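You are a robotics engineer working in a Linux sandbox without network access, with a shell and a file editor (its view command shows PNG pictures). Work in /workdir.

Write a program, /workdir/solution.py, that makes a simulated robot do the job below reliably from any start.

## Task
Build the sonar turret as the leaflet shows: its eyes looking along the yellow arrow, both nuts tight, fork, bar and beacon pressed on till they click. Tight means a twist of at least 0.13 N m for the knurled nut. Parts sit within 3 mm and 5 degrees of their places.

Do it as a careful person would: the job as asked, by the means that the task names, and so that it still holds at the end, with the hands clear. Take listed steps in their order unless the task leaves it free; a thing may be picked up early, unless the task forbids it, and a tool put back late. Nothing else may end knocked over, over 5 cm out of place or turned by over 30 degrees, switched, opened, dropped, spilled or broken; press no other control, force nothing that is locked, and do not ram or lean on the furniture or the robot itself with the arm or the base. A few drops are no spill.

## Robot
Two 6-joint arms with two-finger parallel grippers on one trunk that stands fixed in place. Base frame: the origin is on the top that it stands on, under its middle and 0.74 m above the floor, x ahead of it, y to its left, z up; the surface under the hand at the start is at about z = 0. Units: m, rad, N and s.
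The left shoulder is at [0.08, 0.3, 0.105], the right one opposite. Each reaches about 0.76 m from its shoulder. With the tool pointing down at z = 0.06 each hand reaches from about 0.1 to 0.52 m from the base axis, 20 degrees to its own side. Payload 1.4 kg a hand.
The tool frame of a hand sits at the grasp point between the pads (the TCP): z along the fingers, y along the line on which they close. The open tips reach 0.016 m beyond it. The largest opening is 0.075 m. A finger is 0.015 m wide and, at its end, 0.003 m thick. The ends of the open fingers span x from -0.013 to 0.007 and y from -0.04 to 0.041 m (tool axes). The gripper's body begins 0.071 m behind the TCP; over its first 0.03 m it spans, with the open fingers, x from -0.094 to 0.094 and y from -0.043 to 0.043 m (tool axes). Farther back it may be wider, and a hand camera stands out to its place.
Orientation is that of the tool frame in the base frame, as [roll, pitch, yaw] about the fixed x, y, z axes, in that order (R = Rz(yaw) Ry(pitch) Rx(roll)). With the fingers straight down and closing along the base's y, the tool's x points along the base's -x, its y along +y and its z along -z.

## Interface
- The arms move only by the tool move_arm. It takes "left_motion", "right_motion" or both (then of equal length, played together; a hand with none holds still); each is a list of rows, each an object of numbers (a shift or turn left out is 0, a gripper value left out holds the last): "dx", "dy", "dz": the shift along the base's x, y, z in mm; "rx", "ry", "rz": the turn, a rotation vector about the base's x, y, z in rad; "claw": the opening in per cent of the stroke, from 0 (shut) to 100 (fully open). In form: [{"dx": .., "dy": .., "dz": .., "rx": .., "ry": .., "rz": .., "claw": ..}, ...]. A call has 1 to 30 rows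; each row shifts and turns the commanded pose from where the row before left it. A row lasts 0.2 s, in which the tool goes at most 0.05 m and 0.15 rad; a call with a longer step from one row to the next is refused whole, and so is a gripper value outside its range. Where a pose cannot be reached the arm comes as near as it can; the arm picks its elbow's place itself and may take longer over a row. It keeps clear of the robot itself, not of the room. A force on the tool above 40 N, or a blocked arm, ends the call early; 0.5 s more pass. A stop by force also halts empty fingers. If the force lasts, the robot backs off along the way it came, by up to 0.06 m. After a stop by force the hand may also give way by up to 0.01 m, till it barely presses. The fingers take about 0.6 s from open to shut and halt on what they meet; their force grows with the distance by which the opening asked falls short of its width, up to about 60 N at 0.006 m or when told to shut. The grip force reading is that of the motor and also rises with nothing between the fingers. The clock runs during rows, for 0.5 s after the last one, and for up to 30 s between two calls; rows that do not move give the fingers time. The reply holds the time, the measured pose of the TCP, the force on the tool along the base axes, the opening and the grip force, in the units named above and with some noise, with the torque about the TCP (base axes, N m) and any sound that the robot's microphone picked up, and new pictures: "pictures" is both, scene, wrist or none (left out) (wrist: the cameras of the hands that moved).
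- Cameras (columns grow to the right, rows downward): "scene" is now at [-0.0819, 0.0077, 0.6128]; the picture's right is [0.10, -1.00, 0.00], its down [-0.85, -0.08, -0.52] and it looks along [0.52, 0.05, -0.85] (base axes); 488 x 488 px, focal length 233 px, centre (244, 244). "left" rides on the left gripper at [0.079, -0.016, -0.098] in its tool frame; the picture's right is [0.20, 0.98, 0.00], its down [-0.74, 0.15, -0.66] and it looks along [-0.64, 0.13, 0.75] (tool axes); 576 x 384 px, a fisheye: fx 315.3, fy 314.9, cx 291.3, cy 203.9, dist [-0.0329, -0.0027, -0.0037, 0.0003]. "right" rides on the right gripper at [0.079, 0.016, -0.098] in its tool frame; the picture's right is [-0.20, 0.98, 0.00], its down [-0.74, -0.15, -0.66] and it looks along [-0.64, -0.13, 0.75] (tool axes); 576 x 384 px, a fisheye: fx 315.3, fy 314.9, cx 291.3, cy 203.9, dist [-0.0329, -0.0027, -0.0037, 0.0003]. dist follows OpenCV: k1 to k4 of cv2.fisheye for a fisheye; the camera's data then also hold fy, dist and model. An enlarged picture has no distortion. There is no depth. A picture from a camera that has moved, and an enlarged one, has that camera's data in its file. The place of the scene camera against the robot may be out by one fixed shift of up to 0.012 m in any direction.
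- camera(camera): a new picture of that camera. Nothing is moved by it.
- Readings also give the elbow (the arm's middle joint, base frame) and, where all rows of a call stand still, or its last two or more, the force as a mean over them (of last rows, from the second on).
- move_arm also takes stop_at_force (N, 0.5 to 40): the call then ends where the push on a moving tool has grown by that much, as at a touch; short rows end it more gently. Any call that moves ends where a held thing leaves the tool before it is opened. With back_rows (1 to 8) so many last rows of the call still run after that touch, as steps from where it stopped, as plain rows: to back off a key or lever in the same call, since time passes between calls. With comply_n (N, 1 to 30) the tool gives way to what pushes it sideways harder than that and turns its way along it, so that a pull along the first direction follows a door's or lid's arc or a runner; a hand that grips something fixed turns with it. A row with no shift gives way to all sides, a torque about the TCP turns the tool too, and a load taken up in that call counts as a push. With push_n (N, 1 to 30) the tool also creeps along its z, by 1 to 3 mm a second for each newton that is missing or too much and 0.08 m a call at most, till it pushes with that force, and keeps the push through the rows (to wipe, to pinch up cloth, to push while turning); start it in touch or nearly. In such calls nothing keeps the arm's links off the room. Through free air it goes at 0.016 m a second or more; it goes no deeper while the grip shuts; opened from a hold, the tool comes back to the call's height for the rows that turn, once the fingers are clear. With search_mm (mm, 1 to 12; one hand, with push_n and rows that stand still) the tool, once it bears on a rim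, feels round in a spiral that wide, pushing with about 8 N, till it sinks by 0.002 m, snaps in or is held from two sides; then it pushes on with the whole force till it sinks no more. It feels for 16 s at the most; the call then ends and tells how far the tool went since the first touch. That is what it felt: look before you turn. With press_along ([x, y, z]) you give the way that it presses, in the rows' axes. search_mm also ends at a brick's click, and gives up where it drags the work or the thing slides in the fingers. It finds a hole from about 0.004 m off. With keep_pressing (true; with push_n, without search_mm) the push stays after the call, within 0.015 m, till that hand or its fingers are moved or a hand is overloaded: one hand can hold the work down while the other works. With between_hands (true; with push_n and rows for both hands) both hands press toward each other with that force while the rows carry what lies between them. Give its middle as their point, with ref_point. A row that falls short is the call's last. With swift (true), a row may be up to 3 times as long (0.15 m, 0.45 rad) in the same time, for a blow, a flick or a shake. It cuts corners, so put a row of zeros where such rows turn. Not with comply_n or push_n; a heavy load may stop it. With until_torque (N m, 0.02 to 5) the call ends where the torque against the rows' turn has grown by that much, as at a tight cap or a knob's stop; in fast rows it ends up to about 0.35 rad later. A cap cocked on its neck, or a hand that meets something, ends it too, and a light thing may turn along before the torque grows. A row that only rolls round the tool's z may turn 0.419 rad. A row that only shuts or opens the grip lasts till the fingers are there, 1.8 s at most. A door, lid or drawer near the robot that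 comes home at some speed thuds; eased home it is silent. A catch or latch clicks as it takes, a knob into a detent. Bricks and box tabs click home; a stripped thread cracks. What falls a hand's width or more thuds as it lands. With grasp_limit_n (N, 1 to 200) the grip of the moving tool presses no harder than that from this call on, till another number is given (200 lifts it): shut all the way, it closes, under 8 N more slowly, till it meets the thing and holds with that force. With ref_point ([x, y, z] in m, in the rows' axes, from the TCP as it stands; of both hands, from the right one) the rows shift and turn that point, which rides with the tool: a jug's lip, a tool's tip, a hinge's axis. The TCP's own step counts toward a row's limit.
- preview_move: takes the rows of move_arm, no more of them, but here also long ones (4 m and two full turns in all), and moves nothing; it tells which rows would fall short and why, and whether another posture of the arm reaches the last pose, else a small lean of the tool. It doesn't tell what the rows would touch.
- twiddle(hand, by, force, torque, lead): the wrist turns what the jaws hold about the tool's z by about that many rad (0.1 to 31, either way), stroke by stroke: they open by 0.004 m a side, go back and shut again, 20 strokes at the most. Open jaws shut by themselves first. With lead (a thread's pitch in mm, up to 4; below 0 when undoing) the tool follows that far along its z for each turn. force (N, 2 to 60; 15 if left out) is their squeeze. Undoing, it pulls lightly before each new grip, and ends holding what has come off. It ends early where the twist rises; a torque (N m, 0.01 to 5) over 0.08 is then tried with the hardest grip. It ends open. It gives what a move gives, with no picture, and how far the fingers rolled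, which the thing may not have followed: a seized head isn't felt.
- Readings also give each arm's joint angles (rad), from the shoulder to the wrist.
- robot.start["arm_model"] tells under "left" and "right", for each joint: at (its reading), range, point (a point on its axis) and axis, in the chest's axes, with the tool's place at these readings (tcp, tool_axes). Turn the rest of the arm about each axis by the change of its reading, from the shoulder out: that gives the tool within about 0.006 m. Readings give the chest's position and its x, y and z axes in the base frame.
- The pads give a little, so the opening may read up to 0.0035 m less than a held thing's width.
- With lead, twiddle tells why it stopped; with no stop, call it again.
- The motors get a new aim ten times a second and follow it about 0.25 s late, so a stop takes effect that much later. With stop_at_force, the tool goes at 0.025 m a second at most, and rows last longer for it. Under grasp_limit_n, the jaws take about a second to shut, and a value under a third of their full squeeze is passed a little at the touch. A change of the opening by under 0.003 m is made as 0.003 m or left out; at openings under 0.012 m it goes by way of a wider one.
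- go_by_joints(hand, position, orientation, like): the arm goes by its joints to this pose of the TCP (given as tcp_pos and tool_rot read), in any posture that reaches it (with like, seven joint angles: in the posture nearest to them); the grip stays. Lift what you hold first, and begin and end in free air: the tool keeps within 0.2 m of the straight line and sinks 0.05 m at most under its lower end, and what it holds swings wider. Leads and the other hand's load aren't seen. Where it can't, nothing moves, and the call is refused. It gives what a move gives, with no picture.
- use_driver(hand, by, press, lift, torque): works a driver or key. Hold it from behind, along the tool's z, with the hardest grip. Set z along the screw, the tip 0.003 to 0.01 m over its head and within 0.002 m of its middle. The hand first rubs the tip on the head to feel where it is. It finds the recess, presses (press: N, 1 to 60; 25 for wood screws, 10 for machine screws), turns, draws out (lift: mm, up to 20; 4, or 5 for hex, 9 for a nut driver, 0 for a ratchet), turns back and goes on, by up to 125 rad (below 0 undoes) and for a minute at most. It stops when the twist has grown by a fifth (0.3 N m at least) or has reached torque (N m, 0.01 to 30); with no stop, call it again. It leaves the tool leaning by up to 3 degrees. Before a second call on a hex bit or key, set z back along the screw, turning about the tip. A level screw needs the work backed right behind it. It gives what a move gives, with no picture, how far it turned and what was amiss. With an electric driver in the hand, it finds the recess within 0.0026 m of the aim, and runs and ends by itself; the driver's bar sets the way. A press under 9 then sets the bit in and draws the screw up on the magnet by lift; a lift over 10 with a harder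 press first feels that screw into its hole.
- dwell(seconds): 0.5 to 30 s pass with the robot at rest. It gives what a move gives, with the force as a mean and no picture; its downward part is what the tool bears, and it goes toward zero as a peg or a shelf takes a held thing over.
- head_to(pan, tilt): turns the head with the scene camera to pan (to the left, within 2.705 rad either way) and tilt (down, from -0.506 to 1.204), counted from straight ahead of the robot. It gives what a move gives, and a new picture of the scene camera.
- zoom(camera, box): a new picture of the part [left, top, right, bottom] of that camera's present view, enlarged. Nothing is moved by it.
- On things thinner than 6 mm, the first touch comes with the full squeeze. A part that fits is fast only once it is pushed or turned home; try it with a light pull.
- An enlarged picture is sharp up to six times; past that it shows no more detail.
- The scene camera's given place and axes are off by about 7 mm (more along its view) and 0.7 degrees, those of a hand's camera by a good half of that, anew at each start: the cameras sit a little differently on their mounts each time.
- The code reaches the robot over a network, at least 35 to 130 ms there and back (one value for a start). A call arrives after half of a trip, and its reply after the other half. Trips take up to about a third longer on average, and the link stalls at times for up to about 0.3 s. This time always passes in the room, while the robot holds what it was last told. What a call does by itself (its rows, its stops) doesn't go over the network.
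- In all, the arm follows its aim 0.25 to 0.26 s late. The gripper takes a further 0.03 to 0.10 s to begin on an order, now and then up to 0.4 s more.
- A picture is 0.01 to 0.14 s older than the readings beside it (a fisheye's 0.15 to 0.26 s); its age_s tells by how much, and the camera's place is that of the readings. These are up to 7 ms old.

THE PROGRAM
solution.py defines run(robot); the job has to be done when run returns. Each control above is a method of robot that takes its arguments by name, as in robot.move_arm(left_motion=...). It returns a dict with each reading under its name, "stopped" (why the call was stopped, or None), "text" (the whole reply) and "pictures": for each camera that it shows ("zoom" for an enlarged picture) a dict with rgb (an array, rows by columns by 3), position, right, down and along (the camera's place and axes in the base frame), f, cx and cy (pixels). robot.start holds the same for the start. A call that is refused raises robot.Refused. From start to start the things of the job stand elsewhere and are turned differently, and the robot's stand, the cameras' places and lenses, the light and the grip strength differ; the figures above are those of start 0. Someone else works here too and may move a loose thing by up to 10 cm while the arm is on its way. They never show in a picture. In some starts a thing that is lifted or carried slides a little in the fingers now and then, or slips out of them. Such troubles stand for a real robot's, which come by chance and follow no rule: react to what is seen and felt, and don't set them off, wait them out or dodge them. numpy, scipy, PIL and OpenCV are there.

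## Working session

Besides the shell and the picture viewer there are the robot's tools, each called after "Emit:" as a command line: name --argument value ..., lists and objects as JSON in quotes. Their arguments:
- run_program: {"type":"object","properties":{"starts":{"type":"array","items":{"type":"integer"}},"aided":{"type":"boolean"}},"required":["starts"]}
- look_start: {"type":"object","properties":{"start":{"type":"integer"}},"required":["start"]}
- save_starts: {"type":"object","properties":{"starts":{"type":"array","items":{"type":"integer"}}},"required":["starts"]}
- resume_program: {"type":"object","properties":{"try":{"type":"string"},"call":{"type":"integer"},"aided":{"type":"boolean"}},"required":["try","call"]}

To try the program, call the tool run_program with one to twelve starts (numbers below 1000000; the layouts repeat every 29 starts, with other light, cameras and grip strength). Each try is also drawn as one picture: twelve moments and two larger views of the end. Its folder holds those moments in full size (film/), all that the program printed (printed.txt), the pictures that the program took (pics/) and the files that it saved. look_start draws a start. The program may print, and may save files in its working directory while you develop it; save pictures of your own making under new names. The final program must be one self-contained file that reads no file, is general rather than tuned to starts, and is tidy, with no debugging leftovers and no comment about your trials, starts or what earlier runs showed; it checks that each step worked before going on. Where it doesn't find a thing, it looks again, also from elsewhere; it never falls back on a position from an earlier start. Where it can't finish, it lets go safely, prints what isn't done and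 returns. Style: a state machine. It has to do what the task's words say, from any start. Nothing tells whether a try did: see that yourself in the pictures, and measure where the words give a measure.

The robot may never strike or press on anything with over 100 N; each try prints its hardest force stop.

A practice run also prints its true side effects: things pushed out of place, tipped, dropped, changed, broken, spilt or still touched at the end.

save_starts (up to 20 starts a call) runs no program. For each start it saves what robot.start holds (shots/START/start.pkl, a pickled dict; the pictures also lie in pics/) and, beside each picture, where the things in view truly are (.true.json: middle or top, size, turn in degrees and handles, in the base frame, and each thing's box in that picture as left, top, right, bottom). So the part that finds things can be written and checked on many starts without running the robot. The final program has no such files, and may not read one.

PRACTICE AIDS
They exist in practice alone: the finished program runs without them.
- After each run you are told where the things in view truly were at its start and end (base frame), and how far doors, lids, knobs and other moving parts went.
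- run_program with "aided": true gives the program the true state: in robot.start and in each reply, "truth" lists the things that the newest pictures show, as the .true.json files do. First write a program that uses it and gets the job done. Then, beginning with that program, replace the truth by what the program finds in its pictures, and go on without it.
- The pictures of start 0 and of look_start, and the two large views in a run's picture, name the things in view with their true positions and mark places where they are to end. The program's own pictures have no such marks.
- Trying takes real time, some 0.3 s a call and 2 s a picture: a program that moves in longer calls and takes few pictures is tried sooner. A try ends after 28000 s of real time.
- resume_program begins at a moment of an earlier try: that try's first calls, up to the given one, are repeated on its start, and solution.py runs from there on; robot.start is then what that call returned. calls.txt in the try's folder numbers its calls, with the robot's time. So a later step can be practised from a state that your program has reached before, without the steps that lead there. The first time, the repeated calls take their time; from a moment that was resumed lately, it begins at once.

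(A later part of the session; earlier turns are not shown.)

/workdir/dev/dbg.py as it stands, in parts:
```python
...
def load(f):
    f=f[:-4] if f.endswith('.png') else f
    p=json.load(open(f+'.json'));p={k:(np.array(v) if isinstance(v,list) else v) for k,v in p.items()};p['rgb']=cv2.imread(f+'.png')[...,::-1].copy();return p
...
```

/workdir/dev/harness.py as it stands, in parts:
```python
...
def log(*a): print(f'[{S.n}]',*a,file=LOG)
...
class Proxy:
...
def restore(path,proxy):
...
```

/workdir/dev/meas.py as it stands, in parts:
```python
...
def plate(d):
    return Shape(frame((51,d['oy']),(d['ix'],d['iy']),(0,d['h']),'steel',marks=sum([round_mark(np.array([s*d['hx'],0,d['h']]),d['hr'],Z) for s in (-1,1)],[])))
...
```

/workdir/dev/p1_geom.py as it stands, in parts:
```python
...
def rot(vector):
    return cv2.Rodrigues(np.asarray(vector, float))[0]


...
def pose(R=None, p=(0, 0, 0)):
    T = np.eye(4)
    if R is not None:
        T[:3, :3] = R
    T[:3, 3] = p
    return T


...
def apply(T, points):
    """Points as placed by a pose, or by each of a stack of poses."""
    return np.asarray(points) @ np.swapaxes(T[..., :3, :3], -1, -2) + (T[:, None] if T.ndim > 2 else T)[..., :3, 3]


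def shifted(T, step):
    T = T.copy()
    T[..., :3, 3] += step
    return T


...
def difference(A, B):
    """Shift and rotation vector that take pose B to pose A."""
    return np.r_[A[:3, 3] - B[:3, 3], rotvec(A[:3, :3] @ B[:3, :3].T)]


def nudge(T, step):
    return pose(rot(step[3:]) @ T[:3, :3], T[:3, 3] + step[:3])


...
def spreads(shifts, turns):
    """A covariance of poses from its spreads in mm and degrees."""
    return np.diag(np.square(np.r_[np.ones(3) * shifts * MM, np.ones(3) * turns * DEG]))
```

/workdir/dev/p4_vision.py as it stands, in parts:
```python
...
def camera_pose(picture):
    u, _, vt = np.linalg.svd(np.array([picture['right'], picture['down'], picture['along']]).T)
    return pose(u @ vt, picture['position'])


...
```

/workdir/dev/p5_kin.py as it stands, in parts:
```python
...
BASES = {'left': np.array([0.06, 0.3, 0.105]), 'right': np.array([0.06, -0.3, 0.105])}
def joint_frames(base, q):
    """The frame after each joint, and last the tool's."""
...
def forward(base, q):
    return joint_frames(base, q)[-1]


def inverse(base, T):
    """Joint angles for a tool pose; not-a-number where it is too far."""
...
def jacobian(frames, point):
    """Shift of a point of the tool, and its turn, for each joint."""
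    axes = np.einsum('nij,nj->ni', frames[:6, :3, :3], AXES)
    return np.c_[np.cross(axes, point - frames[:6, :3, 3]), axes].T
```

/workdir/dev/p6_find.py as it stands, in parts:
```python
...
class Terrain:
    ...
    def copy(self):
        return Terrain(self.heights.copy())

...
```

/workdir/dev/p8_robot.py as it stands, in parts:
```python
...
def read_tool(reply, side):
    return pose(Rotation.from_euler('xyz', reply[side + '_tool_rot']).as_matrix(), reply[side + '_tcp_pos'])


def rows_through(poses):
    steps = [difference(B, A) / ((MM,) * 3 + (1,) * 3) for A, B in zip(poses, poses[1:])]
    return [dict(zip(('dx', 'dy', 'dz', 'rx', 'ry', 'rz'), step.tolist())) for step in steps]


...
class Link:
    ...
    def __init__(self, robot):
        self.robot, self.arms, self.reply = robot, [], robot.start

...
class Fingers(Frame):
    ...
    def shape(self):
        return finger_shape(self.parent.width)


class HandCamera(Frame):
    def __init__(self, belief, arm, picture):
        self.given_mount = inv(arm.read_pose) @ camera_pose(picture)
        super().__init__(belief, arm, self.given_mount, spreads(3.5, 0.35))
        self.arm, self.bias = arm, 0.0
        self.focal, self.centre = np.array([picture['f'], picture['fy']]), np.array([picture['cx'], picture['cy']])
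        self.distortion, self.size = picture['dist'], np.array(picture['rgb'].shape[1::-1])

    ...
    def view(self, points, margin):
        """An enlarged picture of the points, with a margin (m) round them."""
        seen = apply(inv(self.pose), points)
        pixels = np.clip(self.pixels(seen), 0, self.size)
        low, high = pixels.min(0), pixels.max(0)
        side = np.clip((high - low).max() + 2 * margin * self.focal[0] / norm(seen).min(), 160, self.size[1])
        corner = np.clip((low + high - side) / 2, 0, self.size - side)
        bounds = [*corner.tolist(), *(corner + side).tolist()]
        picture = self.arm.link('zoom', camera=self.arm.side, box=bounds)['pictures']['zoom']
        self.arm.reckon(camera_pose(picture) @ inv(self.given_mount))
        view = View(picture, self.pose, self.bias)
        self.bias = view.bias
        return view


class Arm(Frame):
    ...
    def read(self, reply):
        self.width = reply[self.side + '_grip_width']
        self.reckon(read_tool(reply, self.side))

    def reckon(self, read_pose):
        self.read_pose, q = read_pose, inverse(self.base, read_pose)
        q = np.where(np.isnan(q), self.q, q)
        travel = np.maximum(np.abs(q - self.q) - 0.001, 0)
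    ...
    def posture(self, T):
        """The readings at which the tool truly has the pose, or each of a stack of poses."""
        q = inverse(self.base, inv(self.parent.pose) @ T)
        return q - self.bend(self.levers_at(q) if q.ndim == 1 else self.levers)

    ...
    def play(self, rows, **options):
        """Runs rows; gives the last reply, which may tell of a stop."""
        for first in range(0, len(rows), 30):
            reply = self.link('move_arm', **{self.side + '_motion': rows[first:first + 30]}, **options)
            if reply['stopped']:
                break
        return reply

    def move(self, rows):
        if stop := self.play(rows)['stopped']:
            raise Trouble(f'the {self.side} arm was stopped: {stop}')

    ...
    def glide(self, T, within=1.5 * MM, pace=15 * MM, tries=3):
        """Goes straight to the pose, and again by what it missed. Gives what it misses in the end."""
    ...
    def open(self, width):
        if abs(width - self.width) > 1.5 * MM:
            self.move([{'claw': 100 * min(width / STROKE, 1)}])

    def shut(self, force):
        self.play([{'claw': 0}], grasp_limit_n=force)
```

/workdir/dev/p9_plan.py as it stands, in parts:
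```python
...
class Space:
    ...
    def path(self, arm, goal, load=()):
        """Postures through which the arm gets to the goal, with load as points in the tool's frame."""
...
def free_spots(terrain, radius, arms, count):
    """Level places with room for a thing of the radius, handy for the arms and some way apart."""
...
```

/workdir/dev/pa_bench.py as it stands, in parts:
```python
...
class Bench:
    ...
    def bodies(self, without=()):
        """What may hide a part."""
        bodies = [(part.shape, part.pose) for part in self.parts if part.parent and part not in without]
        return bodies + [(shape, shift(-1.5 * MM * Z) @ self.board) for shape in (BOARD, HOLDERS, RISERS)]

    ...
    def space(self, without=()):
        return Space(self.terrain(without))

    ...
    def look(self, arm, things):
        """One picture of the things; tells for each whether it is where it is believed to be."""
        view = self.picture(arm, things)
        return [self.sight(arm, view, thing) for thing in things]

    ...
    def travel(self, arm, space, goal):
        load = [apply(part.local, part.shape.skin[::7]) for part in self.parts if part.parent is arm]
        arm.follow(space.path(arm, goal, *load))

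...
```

Emit:
resume_program --try "016_start0" --call 97

```text
start 0: the program ran to its end; ended at 281 s after 225 calls; force stops 0; side effects: none; picture: runs/020_start0/film.png
truly, at the start (base frame, m): turret foot middle [0.309, 0.108, 0.041], turned -135.0 degrees; blue pan servo middle [0.407, 0.284, 0.034], turned -52.0 degrees; clamp plate middle [0.458, 0.186, 0.025], turned -135.0 degrees; sonar sensor middle [0.219, 0.067, 0.019], turned 166.0 degrees; knurled nut middle [0.53, 0.24, 0.017], turned 31.0 degrees; knurled nut middle [0.447, 0.11, 0.017], turned 5.0 degrees; sensor fork middle [0.277, 0.212, 0.016], turned -152.0 degrees; top bar middle [0.267, -0.132, 0.019], turned -144.0 degrees; red beacon middle [0.198, 0.228, 0.009], turned -177.0 degrees; turret parts board middle [0.341, 0.077, 0.013], turned -135.0 degrees; leaflet middle [0.504, -0.087, 0.133], turned -135.0 degrees; teal club t-shirt middle [0.695, 0.439, 0.043], its own corners (two of the hem, then the upper outer ends) [[0.779, 0.532, 0.009], [0.692, 0.413, 0.002], [0.69, 0.582, 0.003], [0.797, 0.453, 0.001]], the middle of its top edge [0.583, 0.367, 0.011], 13% lying open
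truly, at the end (base frame, m): turret foot middle [0.309, 0.108, 0.041], turned -135.0 degrees; blue pan servo middle [0.316, 0.116, 0.049], turned -135.0 degrees; clamp plate middle [0.316, 0.116, 0.057], turned -135.0 degrees; sonar sensor middle [0.219, 0.067, 0.019], turned 166.0 degrees; knurled nut middle [0.53, 0.24, 0.017], turned 31.0 degrees; knurled nut middle [0.447, 0.11, 0.017], turned 5.0 degrees; sensor fork middle [0.277, 0.212, 0.016], turned -152.0 degrees; top bar middle [0.267, -0.132, 0.019], turned -144.0 degrees; red beacon middle [0.198, 0.228, 0.009], turned -177.0 degrees; turret parts board middle [0.341, 0.077, 0.013], turned -135.0 degrees; leaflet middle [0.504, -0.087, 0.133], turned -135.0 degrees
```

```bash
cd /workdir; cat > dev/plot.py <<'EOF'
import cv2,numpy as np
def plot(series,w=1200,h=150,lim=None,title='',step=None):
    im=np.full((h,w,3),255,np.uint8);lo,hi=lim or (min(np.min(s) for s in series),max(np.max(s) for s in series))
    y=lambda v:(h-5-(np.asarray(v)-lo)/(hi-lo+1e-12)*(h-10))
    if step:
        for g in np.arange(np.ceil(lo/step)*step,hi,step):cv2.line(im,(0,int(y(g))),(w,int(y(g))),(150,150,150) if abs(g)<1e-9 else (225,225,225))
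    for s,col in zip(series,[(0,0,0),(0,0,255),(255,0,0),(0,160,0),(200,0,200)]):
        p=np.c_[np.linspace(2,w-3,len(s)),y(s)].astype(np.int32);cv2.polylines(im,[p],False,col,1,cv2.LINE_AA)
    cv2.putText(im,title,(4,13),0,.45,(0,0,0));im[-1]=0;return im
EOF
python - <<'EOF'
import sys;sys.path.insert(0,'dev')
from plot import *
import pickle
D=np.array(pickle.load(open('runs/020_start0/D.pkl','rb')))
c,q,t=D[:,0]*1e3,D[:,1]*1e3,D[:,2]
cv2.imwrite('pics/m.png',np.vstack([plot([c[:,j],q[:,j],c[:,j]-q[:,j]],lim=(-26,26),step=5,title=str(j),h=170) for j in range(6)]))
for j in range(6):
    k=np.polyfit((c-q)[:,j],t[:,j],1);print(j,'Nm/rad',k[0]*1e3,'zero at',-k[1]/k[0],'res',np.std(np.polyval(k,(c-q)[:,j])-t[:,j])/abs(k[0]))
EOF
```

```text
0 Nm/rad -8.554094934716362 zero at 2.020995826420994 res 21.08298791830651
1 Nm/rad -18.96525245103435 zero at 2.2272220972327803 res 12.572533886099311
2 Nm/rad 5.236937936218212 zero at 6.159790364983715 res 112.40064416644648
3 Nm/rad -21.624596223403522 zero at -7.1766741237177385 res 17.76624495062377
4 Nm/rad -10.647892105404566 zero at -3.4569423359851377 res 9.605911211441745
5 Nm/rad 5.22898469359543 zero at 4.129251224037812 res 14.406076502737532
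```

View /workdir/pics/m.png

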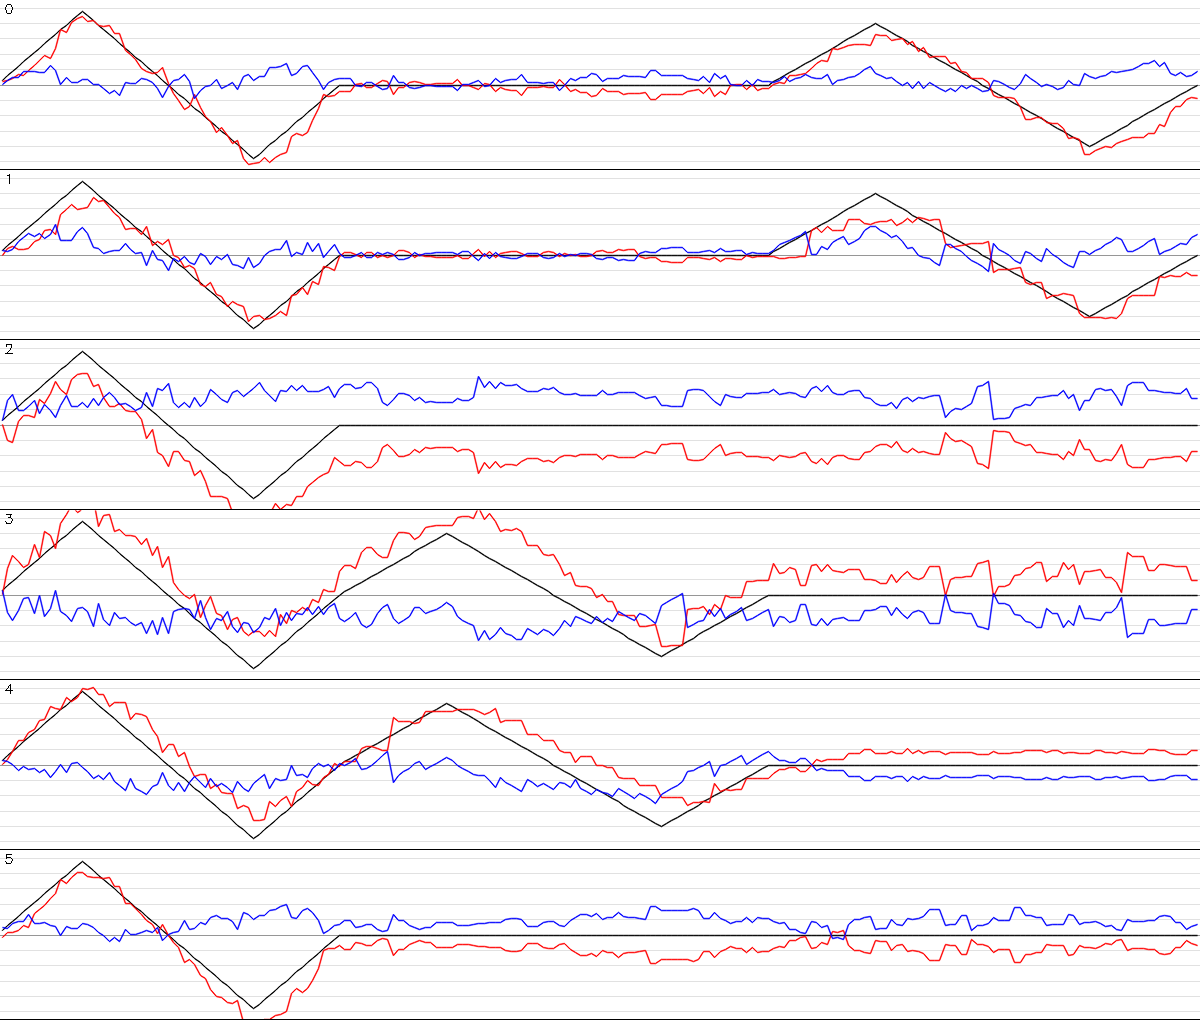

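```bash
cd /workdir; python - <<'EOF'
import sys;sys.path.insert(0,'dev')
from plot import *
from p5_kin import *
import pickle
D=np.array(pickle.load(open('runs/020_start0/D.pkl','rb')))
B=BASES['left'];q0=inverse(B,pose(rot(Z*.8)@np.diag([-1.,1,-1]),(.316,.116,.13)));print(q0)
E=np.array([[difference(forward(B,q0+x),forward(B,q0)) for x in d[:2]] for d in D])*1e3
R=np.kron(np.eye(2),rot(-q0[0]*Z));E=E@R.T
cv2.imwrite('pics/m.png',np.vstack([plot([E[:,0,j],E[:,1,j],E[:,0,j]-E[:,1,j]],lim=(-8,8) if j<3 else (-25,25),step=1 if j<3 else 5,title='radial tang z rx ry rz'.split()[j],h=170 if j<3 else 110) for j in range(6)]))
EOF
```

```text
[-0.48874417  0.20025369  0.01344841  1.35709423  0.         -1.28874417]
```

View /workdir/pics/m.png

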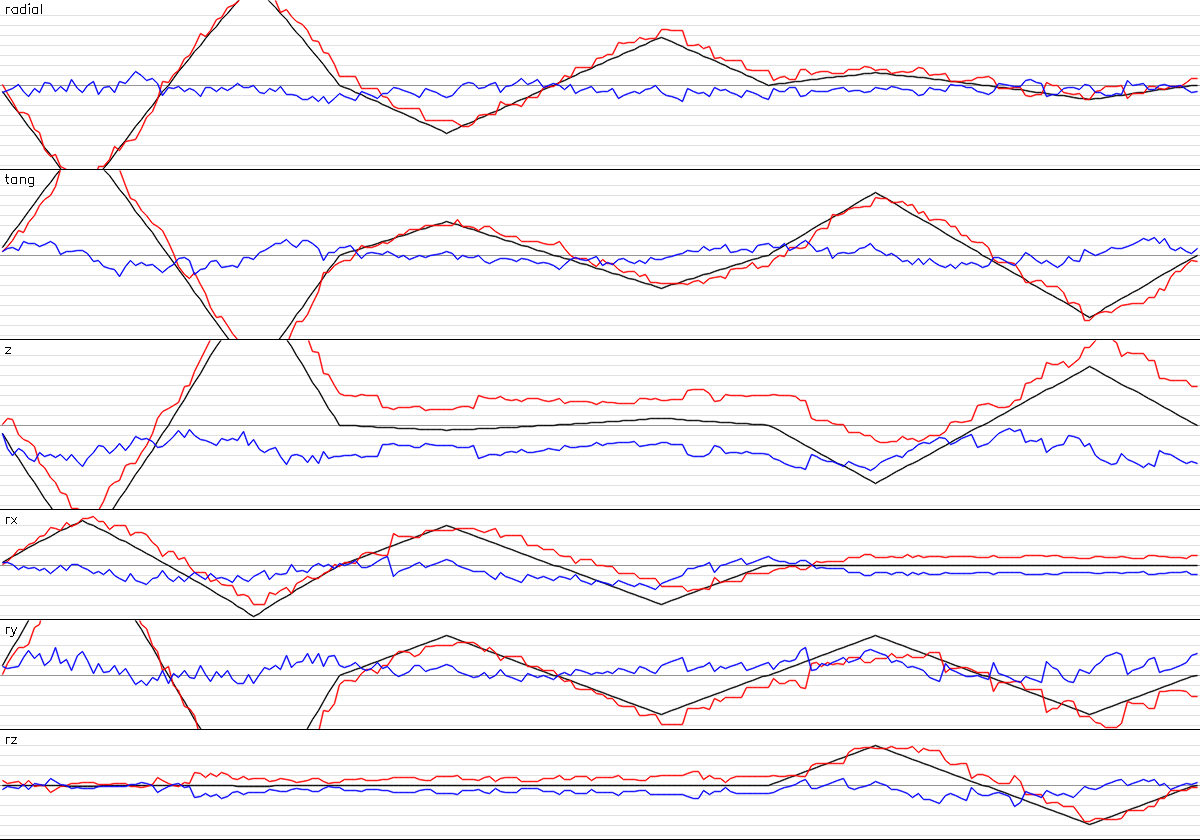

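```bash
cat > /workdir/solution.py <<'EOF'
import os;os.environ['OMP_NUM_THREADS']='1';os.environ['OPENBLAS_NUM_THREADS']='1'
import sys;sys.path.insert(0,'/workdir/dev')
from xs import *
def run(robot):
    b=restore('/workdir/runs/016_start0/ck_*plate.pkl',Proxy(robot));arm=b.left;foot,servo,plate=b.parts[:3]
    arm.move([{'dz':-10},{}]);b.look(arm,[foot,plate]);C=arm.read_pose.copy();D=[];B=arm.base;F=plate.pose.copy();pts=apply(F,plate.shape.vertices)
    for d in [(0,0,0)]*2+[(.5,0,0)]*8+[(0,0,0)]*2+[(-.5,0,0)]*8+[(0,.5,0)]*8+[(0,-.5,0)]*8+[(0,0,-1)]*6:
        N=shifted(C,np.array(d)*MM);r=arm.play(rows_through([C,N])+[{}]);C=N;R=arm.read_pose.copy()
        v=arm.camera.view(pts,.01);K=arm.read_pose.copy();v.T=K@inv(arm.pose)@arm.camera.pose
        f=fit(plate.shape,K@inv(arm.pose)@F,v,[(s,K@inv(arm.pose)@P) for s,P in b.bodies([plate])+[(arm.fingers.shape,arm.pose)]],(14,10,6,4,3,2,2),spreads(10,10))
        D.append((C,R,K,F@inv(f.pose)@K,np.array(r['left_joint angles']),f.share))
    pickle.dump(D,open('D.pkl','wb'))
EOF
```

```text
(no output)
```

Emit:
resume_program --try "016_start0" --call 97

```text
start 0: the program ran to its end; ended at 156 s after 86 calls; force stops 0; side effects: none; picture: runs/021_start0/film.png
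truly, at the start (base frame, m): turret foot middle [0.309, 0.108, 0.041], turned -135.0 degrees; blue pan servo middle [0.407, 0.284, 0.034], turned -52.0 degrees; clamp plate middle [0.458, 0.186, 0.025], turned -135.0 degrees; sonar sensor middle [0.219, 0.067, 0.019], turned 166.0 degrees; knurled nut middle [0.53, 0.24, 0.017], turned 31.0 degrees; knurled nut middle [0.447, 0.11, 0.017], turned 5.0 degrees; sensor fork middle [0.277, 0.212, 0.016], turned -152.0 degrees; top bar middle [0.267, -0.132, 0.019], turned -144.0 degrees; red beacon middle [0.198, 0.228, 0.009], turned -177.0 degrees; turret parts board middle [0.341, 0.077, 0.013], turned -135.0 degrees; leaflet middle [0.504, -0.087, 0.133], turned -135.0 degrees; teal club t-shirt middle [0.695, 0.439, 0.043], its own corners (two of the hem, then the upper outer ends) [[0.779, 0.532, 0.009], [0.692, 0.413, 0.002], [0.69, 0.582, 0.003], [0.797, 0.453, 0.001]], the middle of its top edge [0.583, 0.367, 0.011], 13% lying open
truly, at the end (base frame, m): turret foot middle [0.309, 0.108, 0.041], turned -135.0 degrees; blue pan servo middle [0.316, 0.116, 0.049], turned -135.0 degrees; clamp plate middle [0.316, 0.116, 0.057], turned -135.0 degrees; sonar sensor middle [0.219, 0.067, 0.019], turned 166.0 degrees; knurled nut middle [0.53, 0.24, 0.017], turned 31.0 degrees; knurled nut middle [0.447, 0.11, 0.017], turned 5.0 degrees; sensor fork middle [0.277, 0.212, 0.016], turned -152.0 degrees; top bar middle [0.267, -0.132, 0.019], turned -144.0 degrees; red beacon middle [0.198, 0.228, 0.009], turned -177.0 degrees; turret parts board middle [0.341, 0.077, 0.013], turned -135.0 degrees; leaflet middle [0.504, -0.087, 0.133], turned -135.0 degrees
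```

```bash
cd /workdir; python - <<'EOF'
import sys;sys.path.insert(0,'dev')
from plot import *
from p5_kin import *
import pickle
D=pickle.load(open('runs/021_start0/D.pkl','rb'))
print(min(d[5] for d in D))
E=np.array([[difference(x,D[0][k] if k==3 else D[0][2]) for k,x in enumerate(d[:4])] for d in D])*1e3
cv2.imwrite('pics/m.png',np.vstack([plot([E[:,k,j] for k in range(4)],lim=((-2,6),(-2,6),(-6,3))[j] if j<3 else (-15,15),step=1 if j<3 else 5,title='x y z rx ry rz'.split()[j]+' black cmd, red reading, blue camera place, green vision',h=200 if j<3 else 100,w=1000) for j in range(6)]))
print(np.array([d[4] for d in D])[:12])
EOF
```

```text
0.7444794900893207
[[0.571 0.206 0.    1.805 1.107 1.7   1.248]
 [0.571 0.206 0.    1.805 1.107 1.7   1.248]
 [0.571 0.206 0.    1.805 1.107 1.7   1.248]
 [0.569 0.209 0.    1.805 1.108 1.7   1.246]
 [0.569 0.209 0.    1.805 1.108 1.7   1.246]
 [0.569 0.213 0.    1.803 1.107 1.7   1.246]
 [0.569 0.213 0.    1.803 1.107 1.7   1.246]
 [0.569 0.216 0.    1.799 1.107 1.7   1.246]
 [0.569 0.216 0.    1.798 1.108 1.7   1.246]
 [0.567 0.22  0.    1.792 1.11  1.7   1.246]
 [0.567 0.22  0.    1.792 1.11  1.7   1.246]
 [0.567 0.22  0.    1.792 1.11  1.7   1.246]]
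```

View /workdir/pics/m.png

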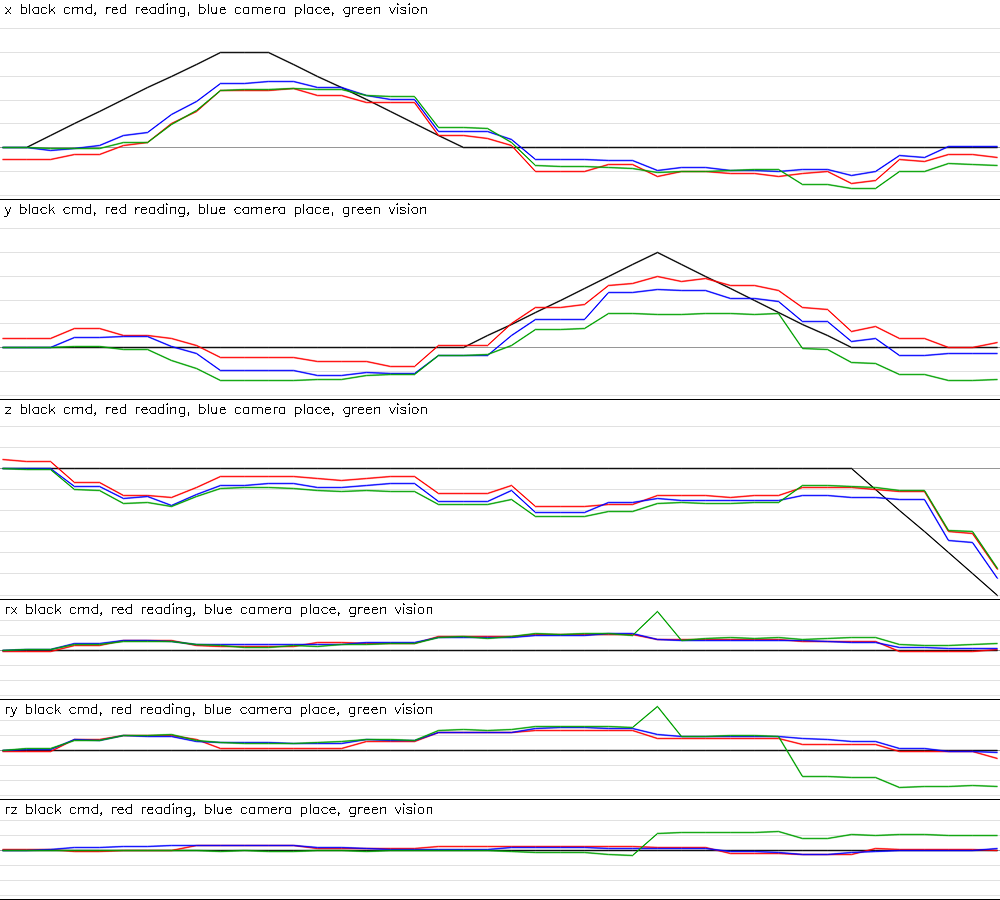

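```bash
cd /workdir; python - <<'EOF'
import sys;sys.path.insert(0,'dev')
from plot import *
from p5_kin import *
import pickle
D=pickle.load(open('runs/021_start0/D.pkl','rb'));B=BASES['left']
Q=np.array([[inverse(B,d[0]),inverse(B,d[1]),inverse(B,d[2])] for d in D]);Q=(Q-Q[0])*1e3
J=np.array([d[4][[0,1,3,4,5,6]] for d in D]);J=(J-J[0])*1e3;J*=np.sign((J*Q[:,2]).sum(0))
cv2.imwrite('pics/m.png',np.vstack([plot([Q[:,0,j],Q[:,1,j],Q[:,2,j],J[:,j]],lim=(-18,18),step=5,title=f'{j} black cmd, red ik(reading), blue ik(camera), green joint reading',h=140,w=1000) for j in range(6)]))
EOF
```

```text
(no output)
```

View /workdir/pics/m.png

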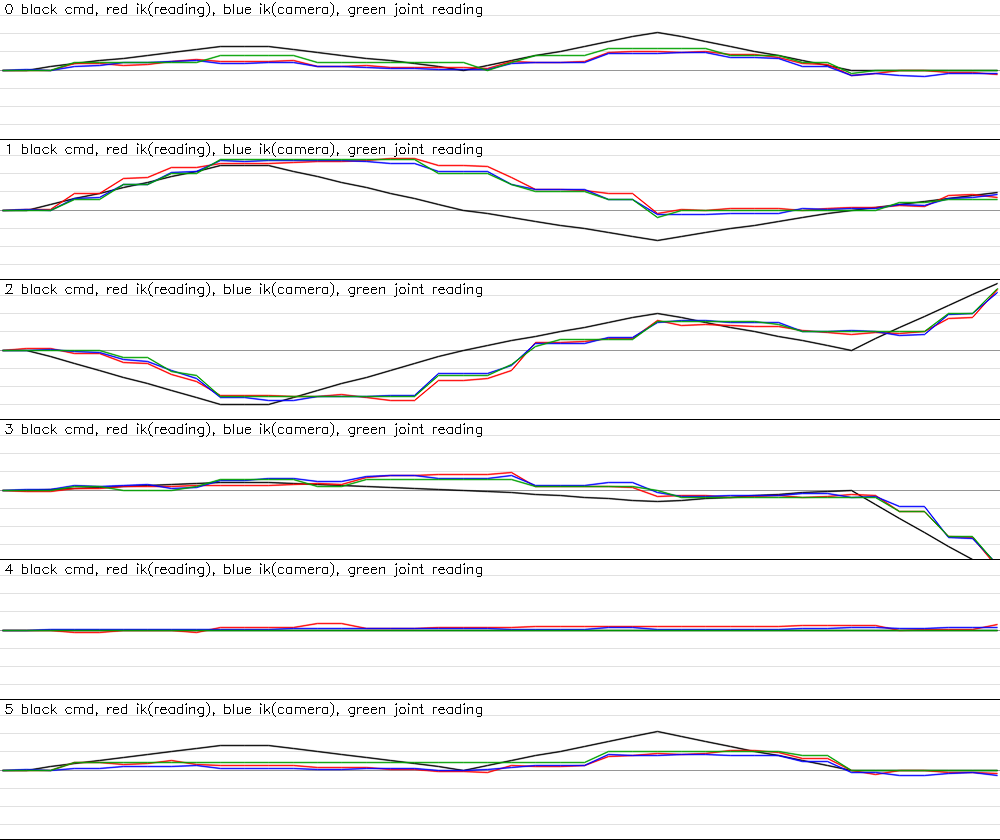

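```bash
cat > /workdir/solution.py <<'EOF'
import os;os.environ['OMP_NUM_THREADS']='1';os.environ['OPENBLAS_NUM_THREADS']='1'
import sys;sys.path.insert(0,'/workdir/dev')
from xs import *
def run(robot):
    b=restore('/workdir/runs/016_start0/ck_*plate.pkl',Proxy(robot));arm=b.left
    arm.move([{'dz':10},{}]);C=arm.read_pose.copy();D=[];B=arm.base
    t=rot(arm.q[0]*Z)@Y
    def rec(r):D.append((C,arm.read_pose.copy(),np.array(r['left_joint angles']),r['clock']))
    for s in [.15]*24+[-.15]*30:
        N=shifted(C,t*s*MM);r=arm.play(rows_through([C,N]));C=N;rec(r)
    for s in [.3]*16+[-.3]*16:
        N=shifted(C,t*s*MM);r=arm.play(rows_through([C,nudge(N,np.r_[0,0,0,0,0,.05]),N])+[{}]);C=N;rec(r)
    for s in [.3]*16+[-.3]*16:
        C=shifted(C,t*s*MM);r=b.link('go_by_joints',hand='left',position=C[:3,3].tolist(),orientation=Rotation.from_matrix(C[:3,:3]).as_euler('xyz').tolist());rec(r)
    pickle.dump(D,open('D.pkl','wb'))
EOF
```

```text
(no output)
```

Emit:
resume_program --try "016_start0" --call 97

```text
start 0: the program ran to its end; ended at 213 s after 119 calls; force stops 0; side effects: none; picture: runs/022_start0/film.png
truly, at the start (base frame, m): turret foot middle [0.309, 0.108, 0.041], turned -135.0 degrees; blue pan servo middle [0.407, 0.284, 0.034], turned -52.0 degrees; clamp plate middle [0.458, 0.186, 0.025], turned -135.0 degrees; sonar sensor middle [0.219, 0.067, 0.019], turned 166.0 degrees; knurled nut middle [0.53, 0.24, 0.017], turned 31.0 degrees; knurled nut middle [0.447, 0.11, 0.017], turned 5.0 degrees; sensor fork middle [0.277, 0.212, 0.016], turned -152.0 degrees; top bar middle [0.267, -0.132, 0.019], turned -144.0 degrees; red beacon middle [0.198, 0.228, 0.009], turned -177.0 degrees; turret parts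 board middle [0.341, 0.077, 0.013], turned -135.0 degrees; leaflet middle [0.504, -0.087, 0.133], turned -135.0 degrees; teal club t-shirt middle [0.695, 0.439, 0.043], its own corners (two of the hem, then the upper outer ends) [[0.779, 0.532, 0.009], [0.692, 0.413, 0.002], [0.69, 0.582, 0.003], [0.797, 0.453, 0.001]], the middle of its top edge [0.583, 0.367, 0.011], 13% lying open
truly, at the end (base frame, m): turret foot middle [0.309, 0.108, 0.041], turned -135.0 degrees; blue pan servo middle [0.316, 0.116, 0.049], turned -135.0 degrees; clamp plate middle [0.316, 0.116, 0.057], turned -135.0 degrees; sonar sensor middle [0.219, 0.067, 0.019], turned 166.0 degrees; knurled nut middle [0.53, 0.24, 0.017], turned 31.0 degrees; knurled nut middle [0.447, 0.11, 0.017], turned 5.0 degrees; sensor fork middle [0.277, 0.212, 0.016], turned -152.0 degrees; top bar middle [0.267, -0.132, 0.019], turned -144.0 degrees; red beacon middle [0.198, 0.228, 0.009], turned -177.0 degrees; turret parts board middle [0.341, 0.077, 0.013], turned -135.0 degrees; leaflet middle [0.504, -0.087, 0.133], turned -135.0 degrees
```

```bash
cd /workdir; python - <<'EOF'
import sys;sys.path.insert(0,'dev')
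from plot import *
from p5_kin import *
import pickle
D=pickle.load(open('runs/022_start0/D.pkl','rb'));B=BASES['left']
Q=np.array([[inverse(B,d[0]),inverse(B,d[1])] for d in D]);q0=Q[0,1].copy();Q=(Q-Q[0])*1e3
J=np.array([d[2][[0,1,3,4,5,6]] for d in D]);J=(J-J[0])*1e3;J*=np.sign((J*Q[:,1]).sum(0))
E=np.array([[difference(x,D[0][k]) for k,x in enumerate(d[:2])] for d in D])*1e3@np.kron(np.eye(2),rot(-q0[0]*Z)).T
print(np.diff([d[3] for d in D])[-3:])
cv2.imwrite('pics/m.png',np.vstack([plot([Q[:,0,j],Q[:,1,j],J[:,j]],lim=(-14,14),step=5,title=f'{j} black cmd, red ik(reading), blue joint reading',h=100,w=1100) for j in range(6)]+[plot([E[:,0,j],E[:,1,j]],lim=(-3,5),step=1,title='rad tang z'.split()[j],h=120,w=1100) for j in range(3)]))
EOF
```

```text
[0.7 0.8 0.7]
```

View /workdir/pics/m.png

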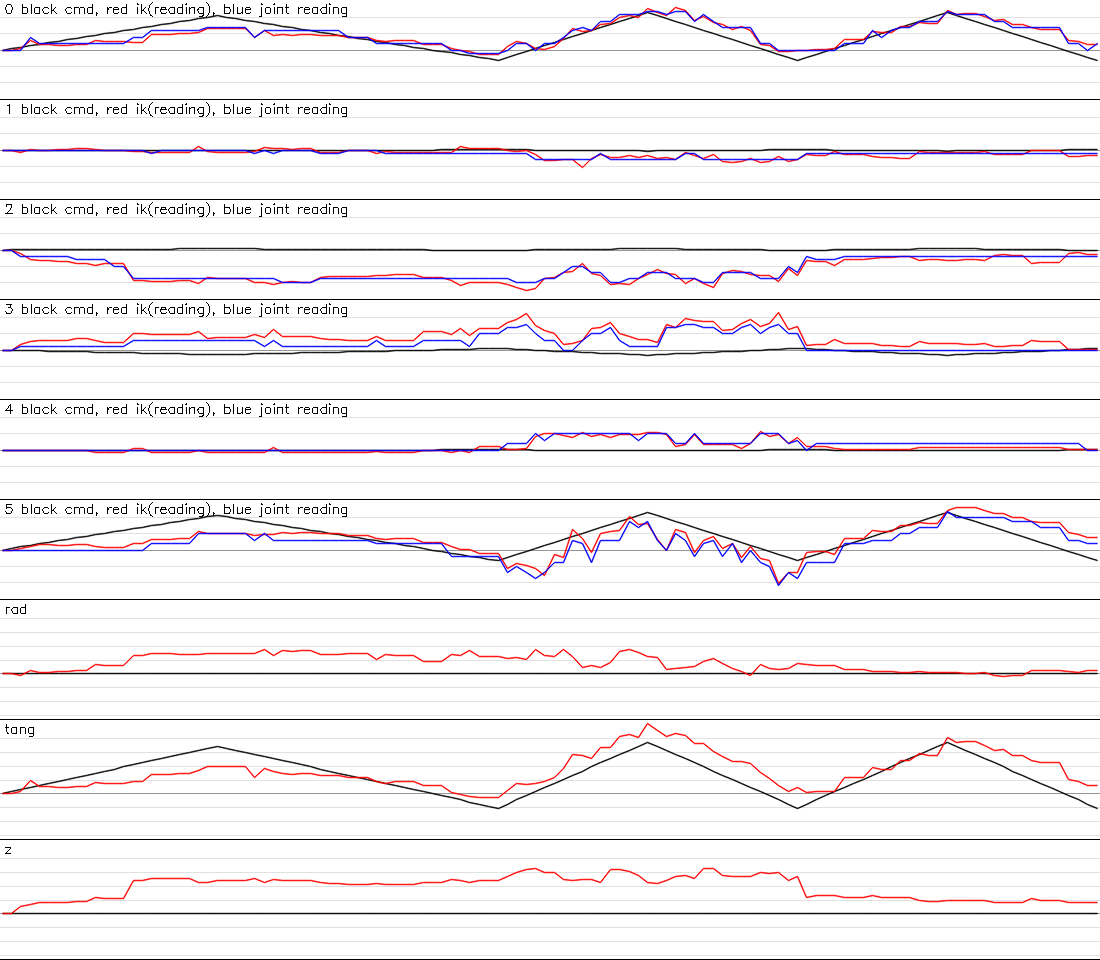

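```bash
cd /workdir/dev; python - <<'EOF'
s=open('p8_robot.py').read()
s=s.replace('''        self.given_mount = inv(arm.read_pose) @ camera_pose(picture)
        super().__init__(belief, arm, self.given_mount, spreads(3.5, 0.35))''','''        super().__init__(belief, arm, inv(arm.read_pose) @ camera_pose(picture), spreads(3.5, 0.35))''')
s=s.replace("        self.arm.reckon(camera_pose(picture) @ inv(self.given_mount))\n","")
s=s.replace('''        self.width = reply[self.side + '_grip_width']
        self.reckon(read_tool(reply, self.side))

    def reckon(self, read_pose):
        self.read_pose, q = read_pose, inverse(self.base, read_pose)
''','''        self.read_pose, self.width = read_tool(reply, self.side), reply[self.side + '_grip_width']
        q = inverse(self.base, self.read_pose)
''')
open('p8_robot.py','w').write(s)
EOF
cat > /workdir/solution.py <<'EOF'
import os;os.environ['OMP_NUM_THREADS']='1';os.environ['OPENBLAS_NUM_THREADS']='1'
import sys;sys.path.insert(0,'/workdir/dev')
from xs import *
def run(robot):
    b=restore('/workdir/runs/016_start0/ck_*plate.pkl',Proxy(robot));arm=b.left
    sp=b.space();s=free_spots(sp.terrain,.03,[arm],1)[0];B=arm.base;D=[];az=np.arctan2(s[1]-.3,s[0]-.06);log(s)
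    arm.glide(shifted(arm.pose,.03*Z),.005);arm.shut(200)
    for pitch,side,roll in((0,0,0),(40,0,0),(10,25,1.2)):
        R=rot(az*Z)@rot(-pitch*DEG*Y)@rot(side*DEG*X)@DOWN@rot(roll*Z);T=pose(R,s-R[:,2]*.016+Z*.035)
        b.travel(arm,sp,arm.posture(T));arm.glide(T,.002)
        C=arm.read_pose.copy();r=b.link('go_by_joints',hand='left',position=C[:3,3].tolist(),orientation=Rotation.from_matrix(C[:3,:3]).as_euler('xyz').tolist())
        for d in [(0,0,-10)]*3+[(0,0,-5)]*6+[(5,0,0),(-10,0,0),(5,5,0),(0,-10,0),(0,5,0)]+[(0,0,5)]*6+[(0,0,10)]*3:
            N=shifted(C,np.array(d)*MM);r=arm.play(rows_through([C,N])+[{}]*3);C=N
            J=jacobian(joint_frames(B,arm.q),arm.read_pose[:3,3])
            D.append((inverse(B,C)-arm.q,J.T@np.r_[r['left_mean force'],r['left_ft_torque']],np.r_[r['left_mean force'],r['left_ft_torque']],difference(arm.read_pose,C)*U))
    pickle.dump(D,open('D.pkl','wb'))
EOF
```

```text
(no output)
```

Emit:
resume_program --try "016_start0" --call 97

```text
start 0: the program crashed; ended at 113 s after 2 calls; force stops 0; side effects: none; picture: runs/023_start0/film.png
truly, at the start (base frame, m): turret foot middle [0.309, 0.108, 0.041], turned -135.0 degrees; blue pan servo middle [0.407, 0.284, 0.034], turned -52.0 degrees; clamp plate middle [0.458, 0.186, 0.025], turned -135.0 degrees; sonar sensor middle [0.219, 0.067, 0.019], turned 166.0 degrees; knurled nut middle [0.53, 0.24, 0.017], turned 31.0 degrees; knurled nut middle [0.447, 0.11, 0.017], turned 5.0 degrees; sensor fork middle [0.277, 0.212, 0.016], turned -152.0 degrees; top bar middle [0.267, -0.132, 0.019], turned -144.0 degrees; red beacon middle [0.198, 0.228, 0.009], turned -177.0 degrees; turret parts board middle [0.341, 0.077, 0.013], turned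 -135.0 degrees; leaflet middle [0.504, -0.087, 0.133], turned -135.0 degrees; teal club t-shirt middle [0.695, 0.439, 0.043], its own corners (two of the hem, then the upper outer ends) [[0.779, 0.532, 0.009], [0.692, 0.413, 0.002], [0.69, 0.582, 0.003], [0.797, 0.453, 0.001]], the middle of its top edge [0.583, 0.367, 0.011], 13% lying open
truly, at the end (base frame, m): turret foot middle [0.309, 0.108, 0.041], turned -135.0 degrees; blue pan servo middle [0.316, 0.116, 0.049], turned -135.0 degrees; clamp plate middle [0.316, 0.116, 0.057], turned -135.0 degrees; sonar sensor middle [0.219, 0.067, 0.019], turned 166.0 degrees; knurled nut middle [0.53, 0.24, 0.017], turned 31.0 degrees; knurled nut middle [0.447, 0.11, 0.017], turned 5.0 degrees; sensor fork middle [0.277, 0.212, 0.016], turned -152.0 degrees; top bar middle [0.267, -0.132, 0.019], turned -144.0 degrees; red beacon middle [0.198, 0.228, 0.009], turned -177.0 degrees; turret parts board middle [0.341, 0.077, 0.013], turned -135.0 degrees; leaflet middle [0.504, -0.087, 0.133], turned -135.0 degrees
Traceback (most recent call last):
  File "solution.py", line 10, in run
    b.travel(arm,sp,arm.posture(T));arm.glide(T,.002)
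    ~~~~~~~~^^^^^^^^^^^^^^^^^^^^^^^
  File "/workdir/dev/pa_bench.py", line 141, in travel
    arm.follow(space.path(arm, goal, *load))
               ~~~~~~~~~~^^^^^^^^^^^^^^^^^^
  File "/workdir/dev/p9_plan.py", line 113, in path
    raise Trouble(f'no free way for the {arm.side} arm')
p8_robot.Trouble: no free way for the left arm
```

```bash
cd /workdir; python - <<'EOF'
import sys;sys.path.insert(0,'dev')
from plot import *
import pickle
np.set_printoptions(precision=2,suppress=True,linewidth=170)
D=np.array(pickle.load(open('runs/023_start0/D.pkl','rb')))
e,t=D[:,0],-D[:,1]
for j in range(6):
    k=np.polyfit(t[:,j],e[:,j],1);print(j,'kp',1/k[0],'offset mrad',k[1]*1e3,'res mrad',1e3*np.std(np.polyval(k,t[:,j])-e[:,j]),'range',np.ptp(t[:,j]))
for d in D[[2,4,6,8,9,10,11,12,25,27,29,31,32,33,48,50,52,54]]:print(d[2],d[3])
EOF
```

```text
Traceback (most recent call last):
  File "<stdin>", line 5, in <module>
FileNotFoundError: [Errno 2] No such file or directory: 'runs/023_start0/D.pkl'
```

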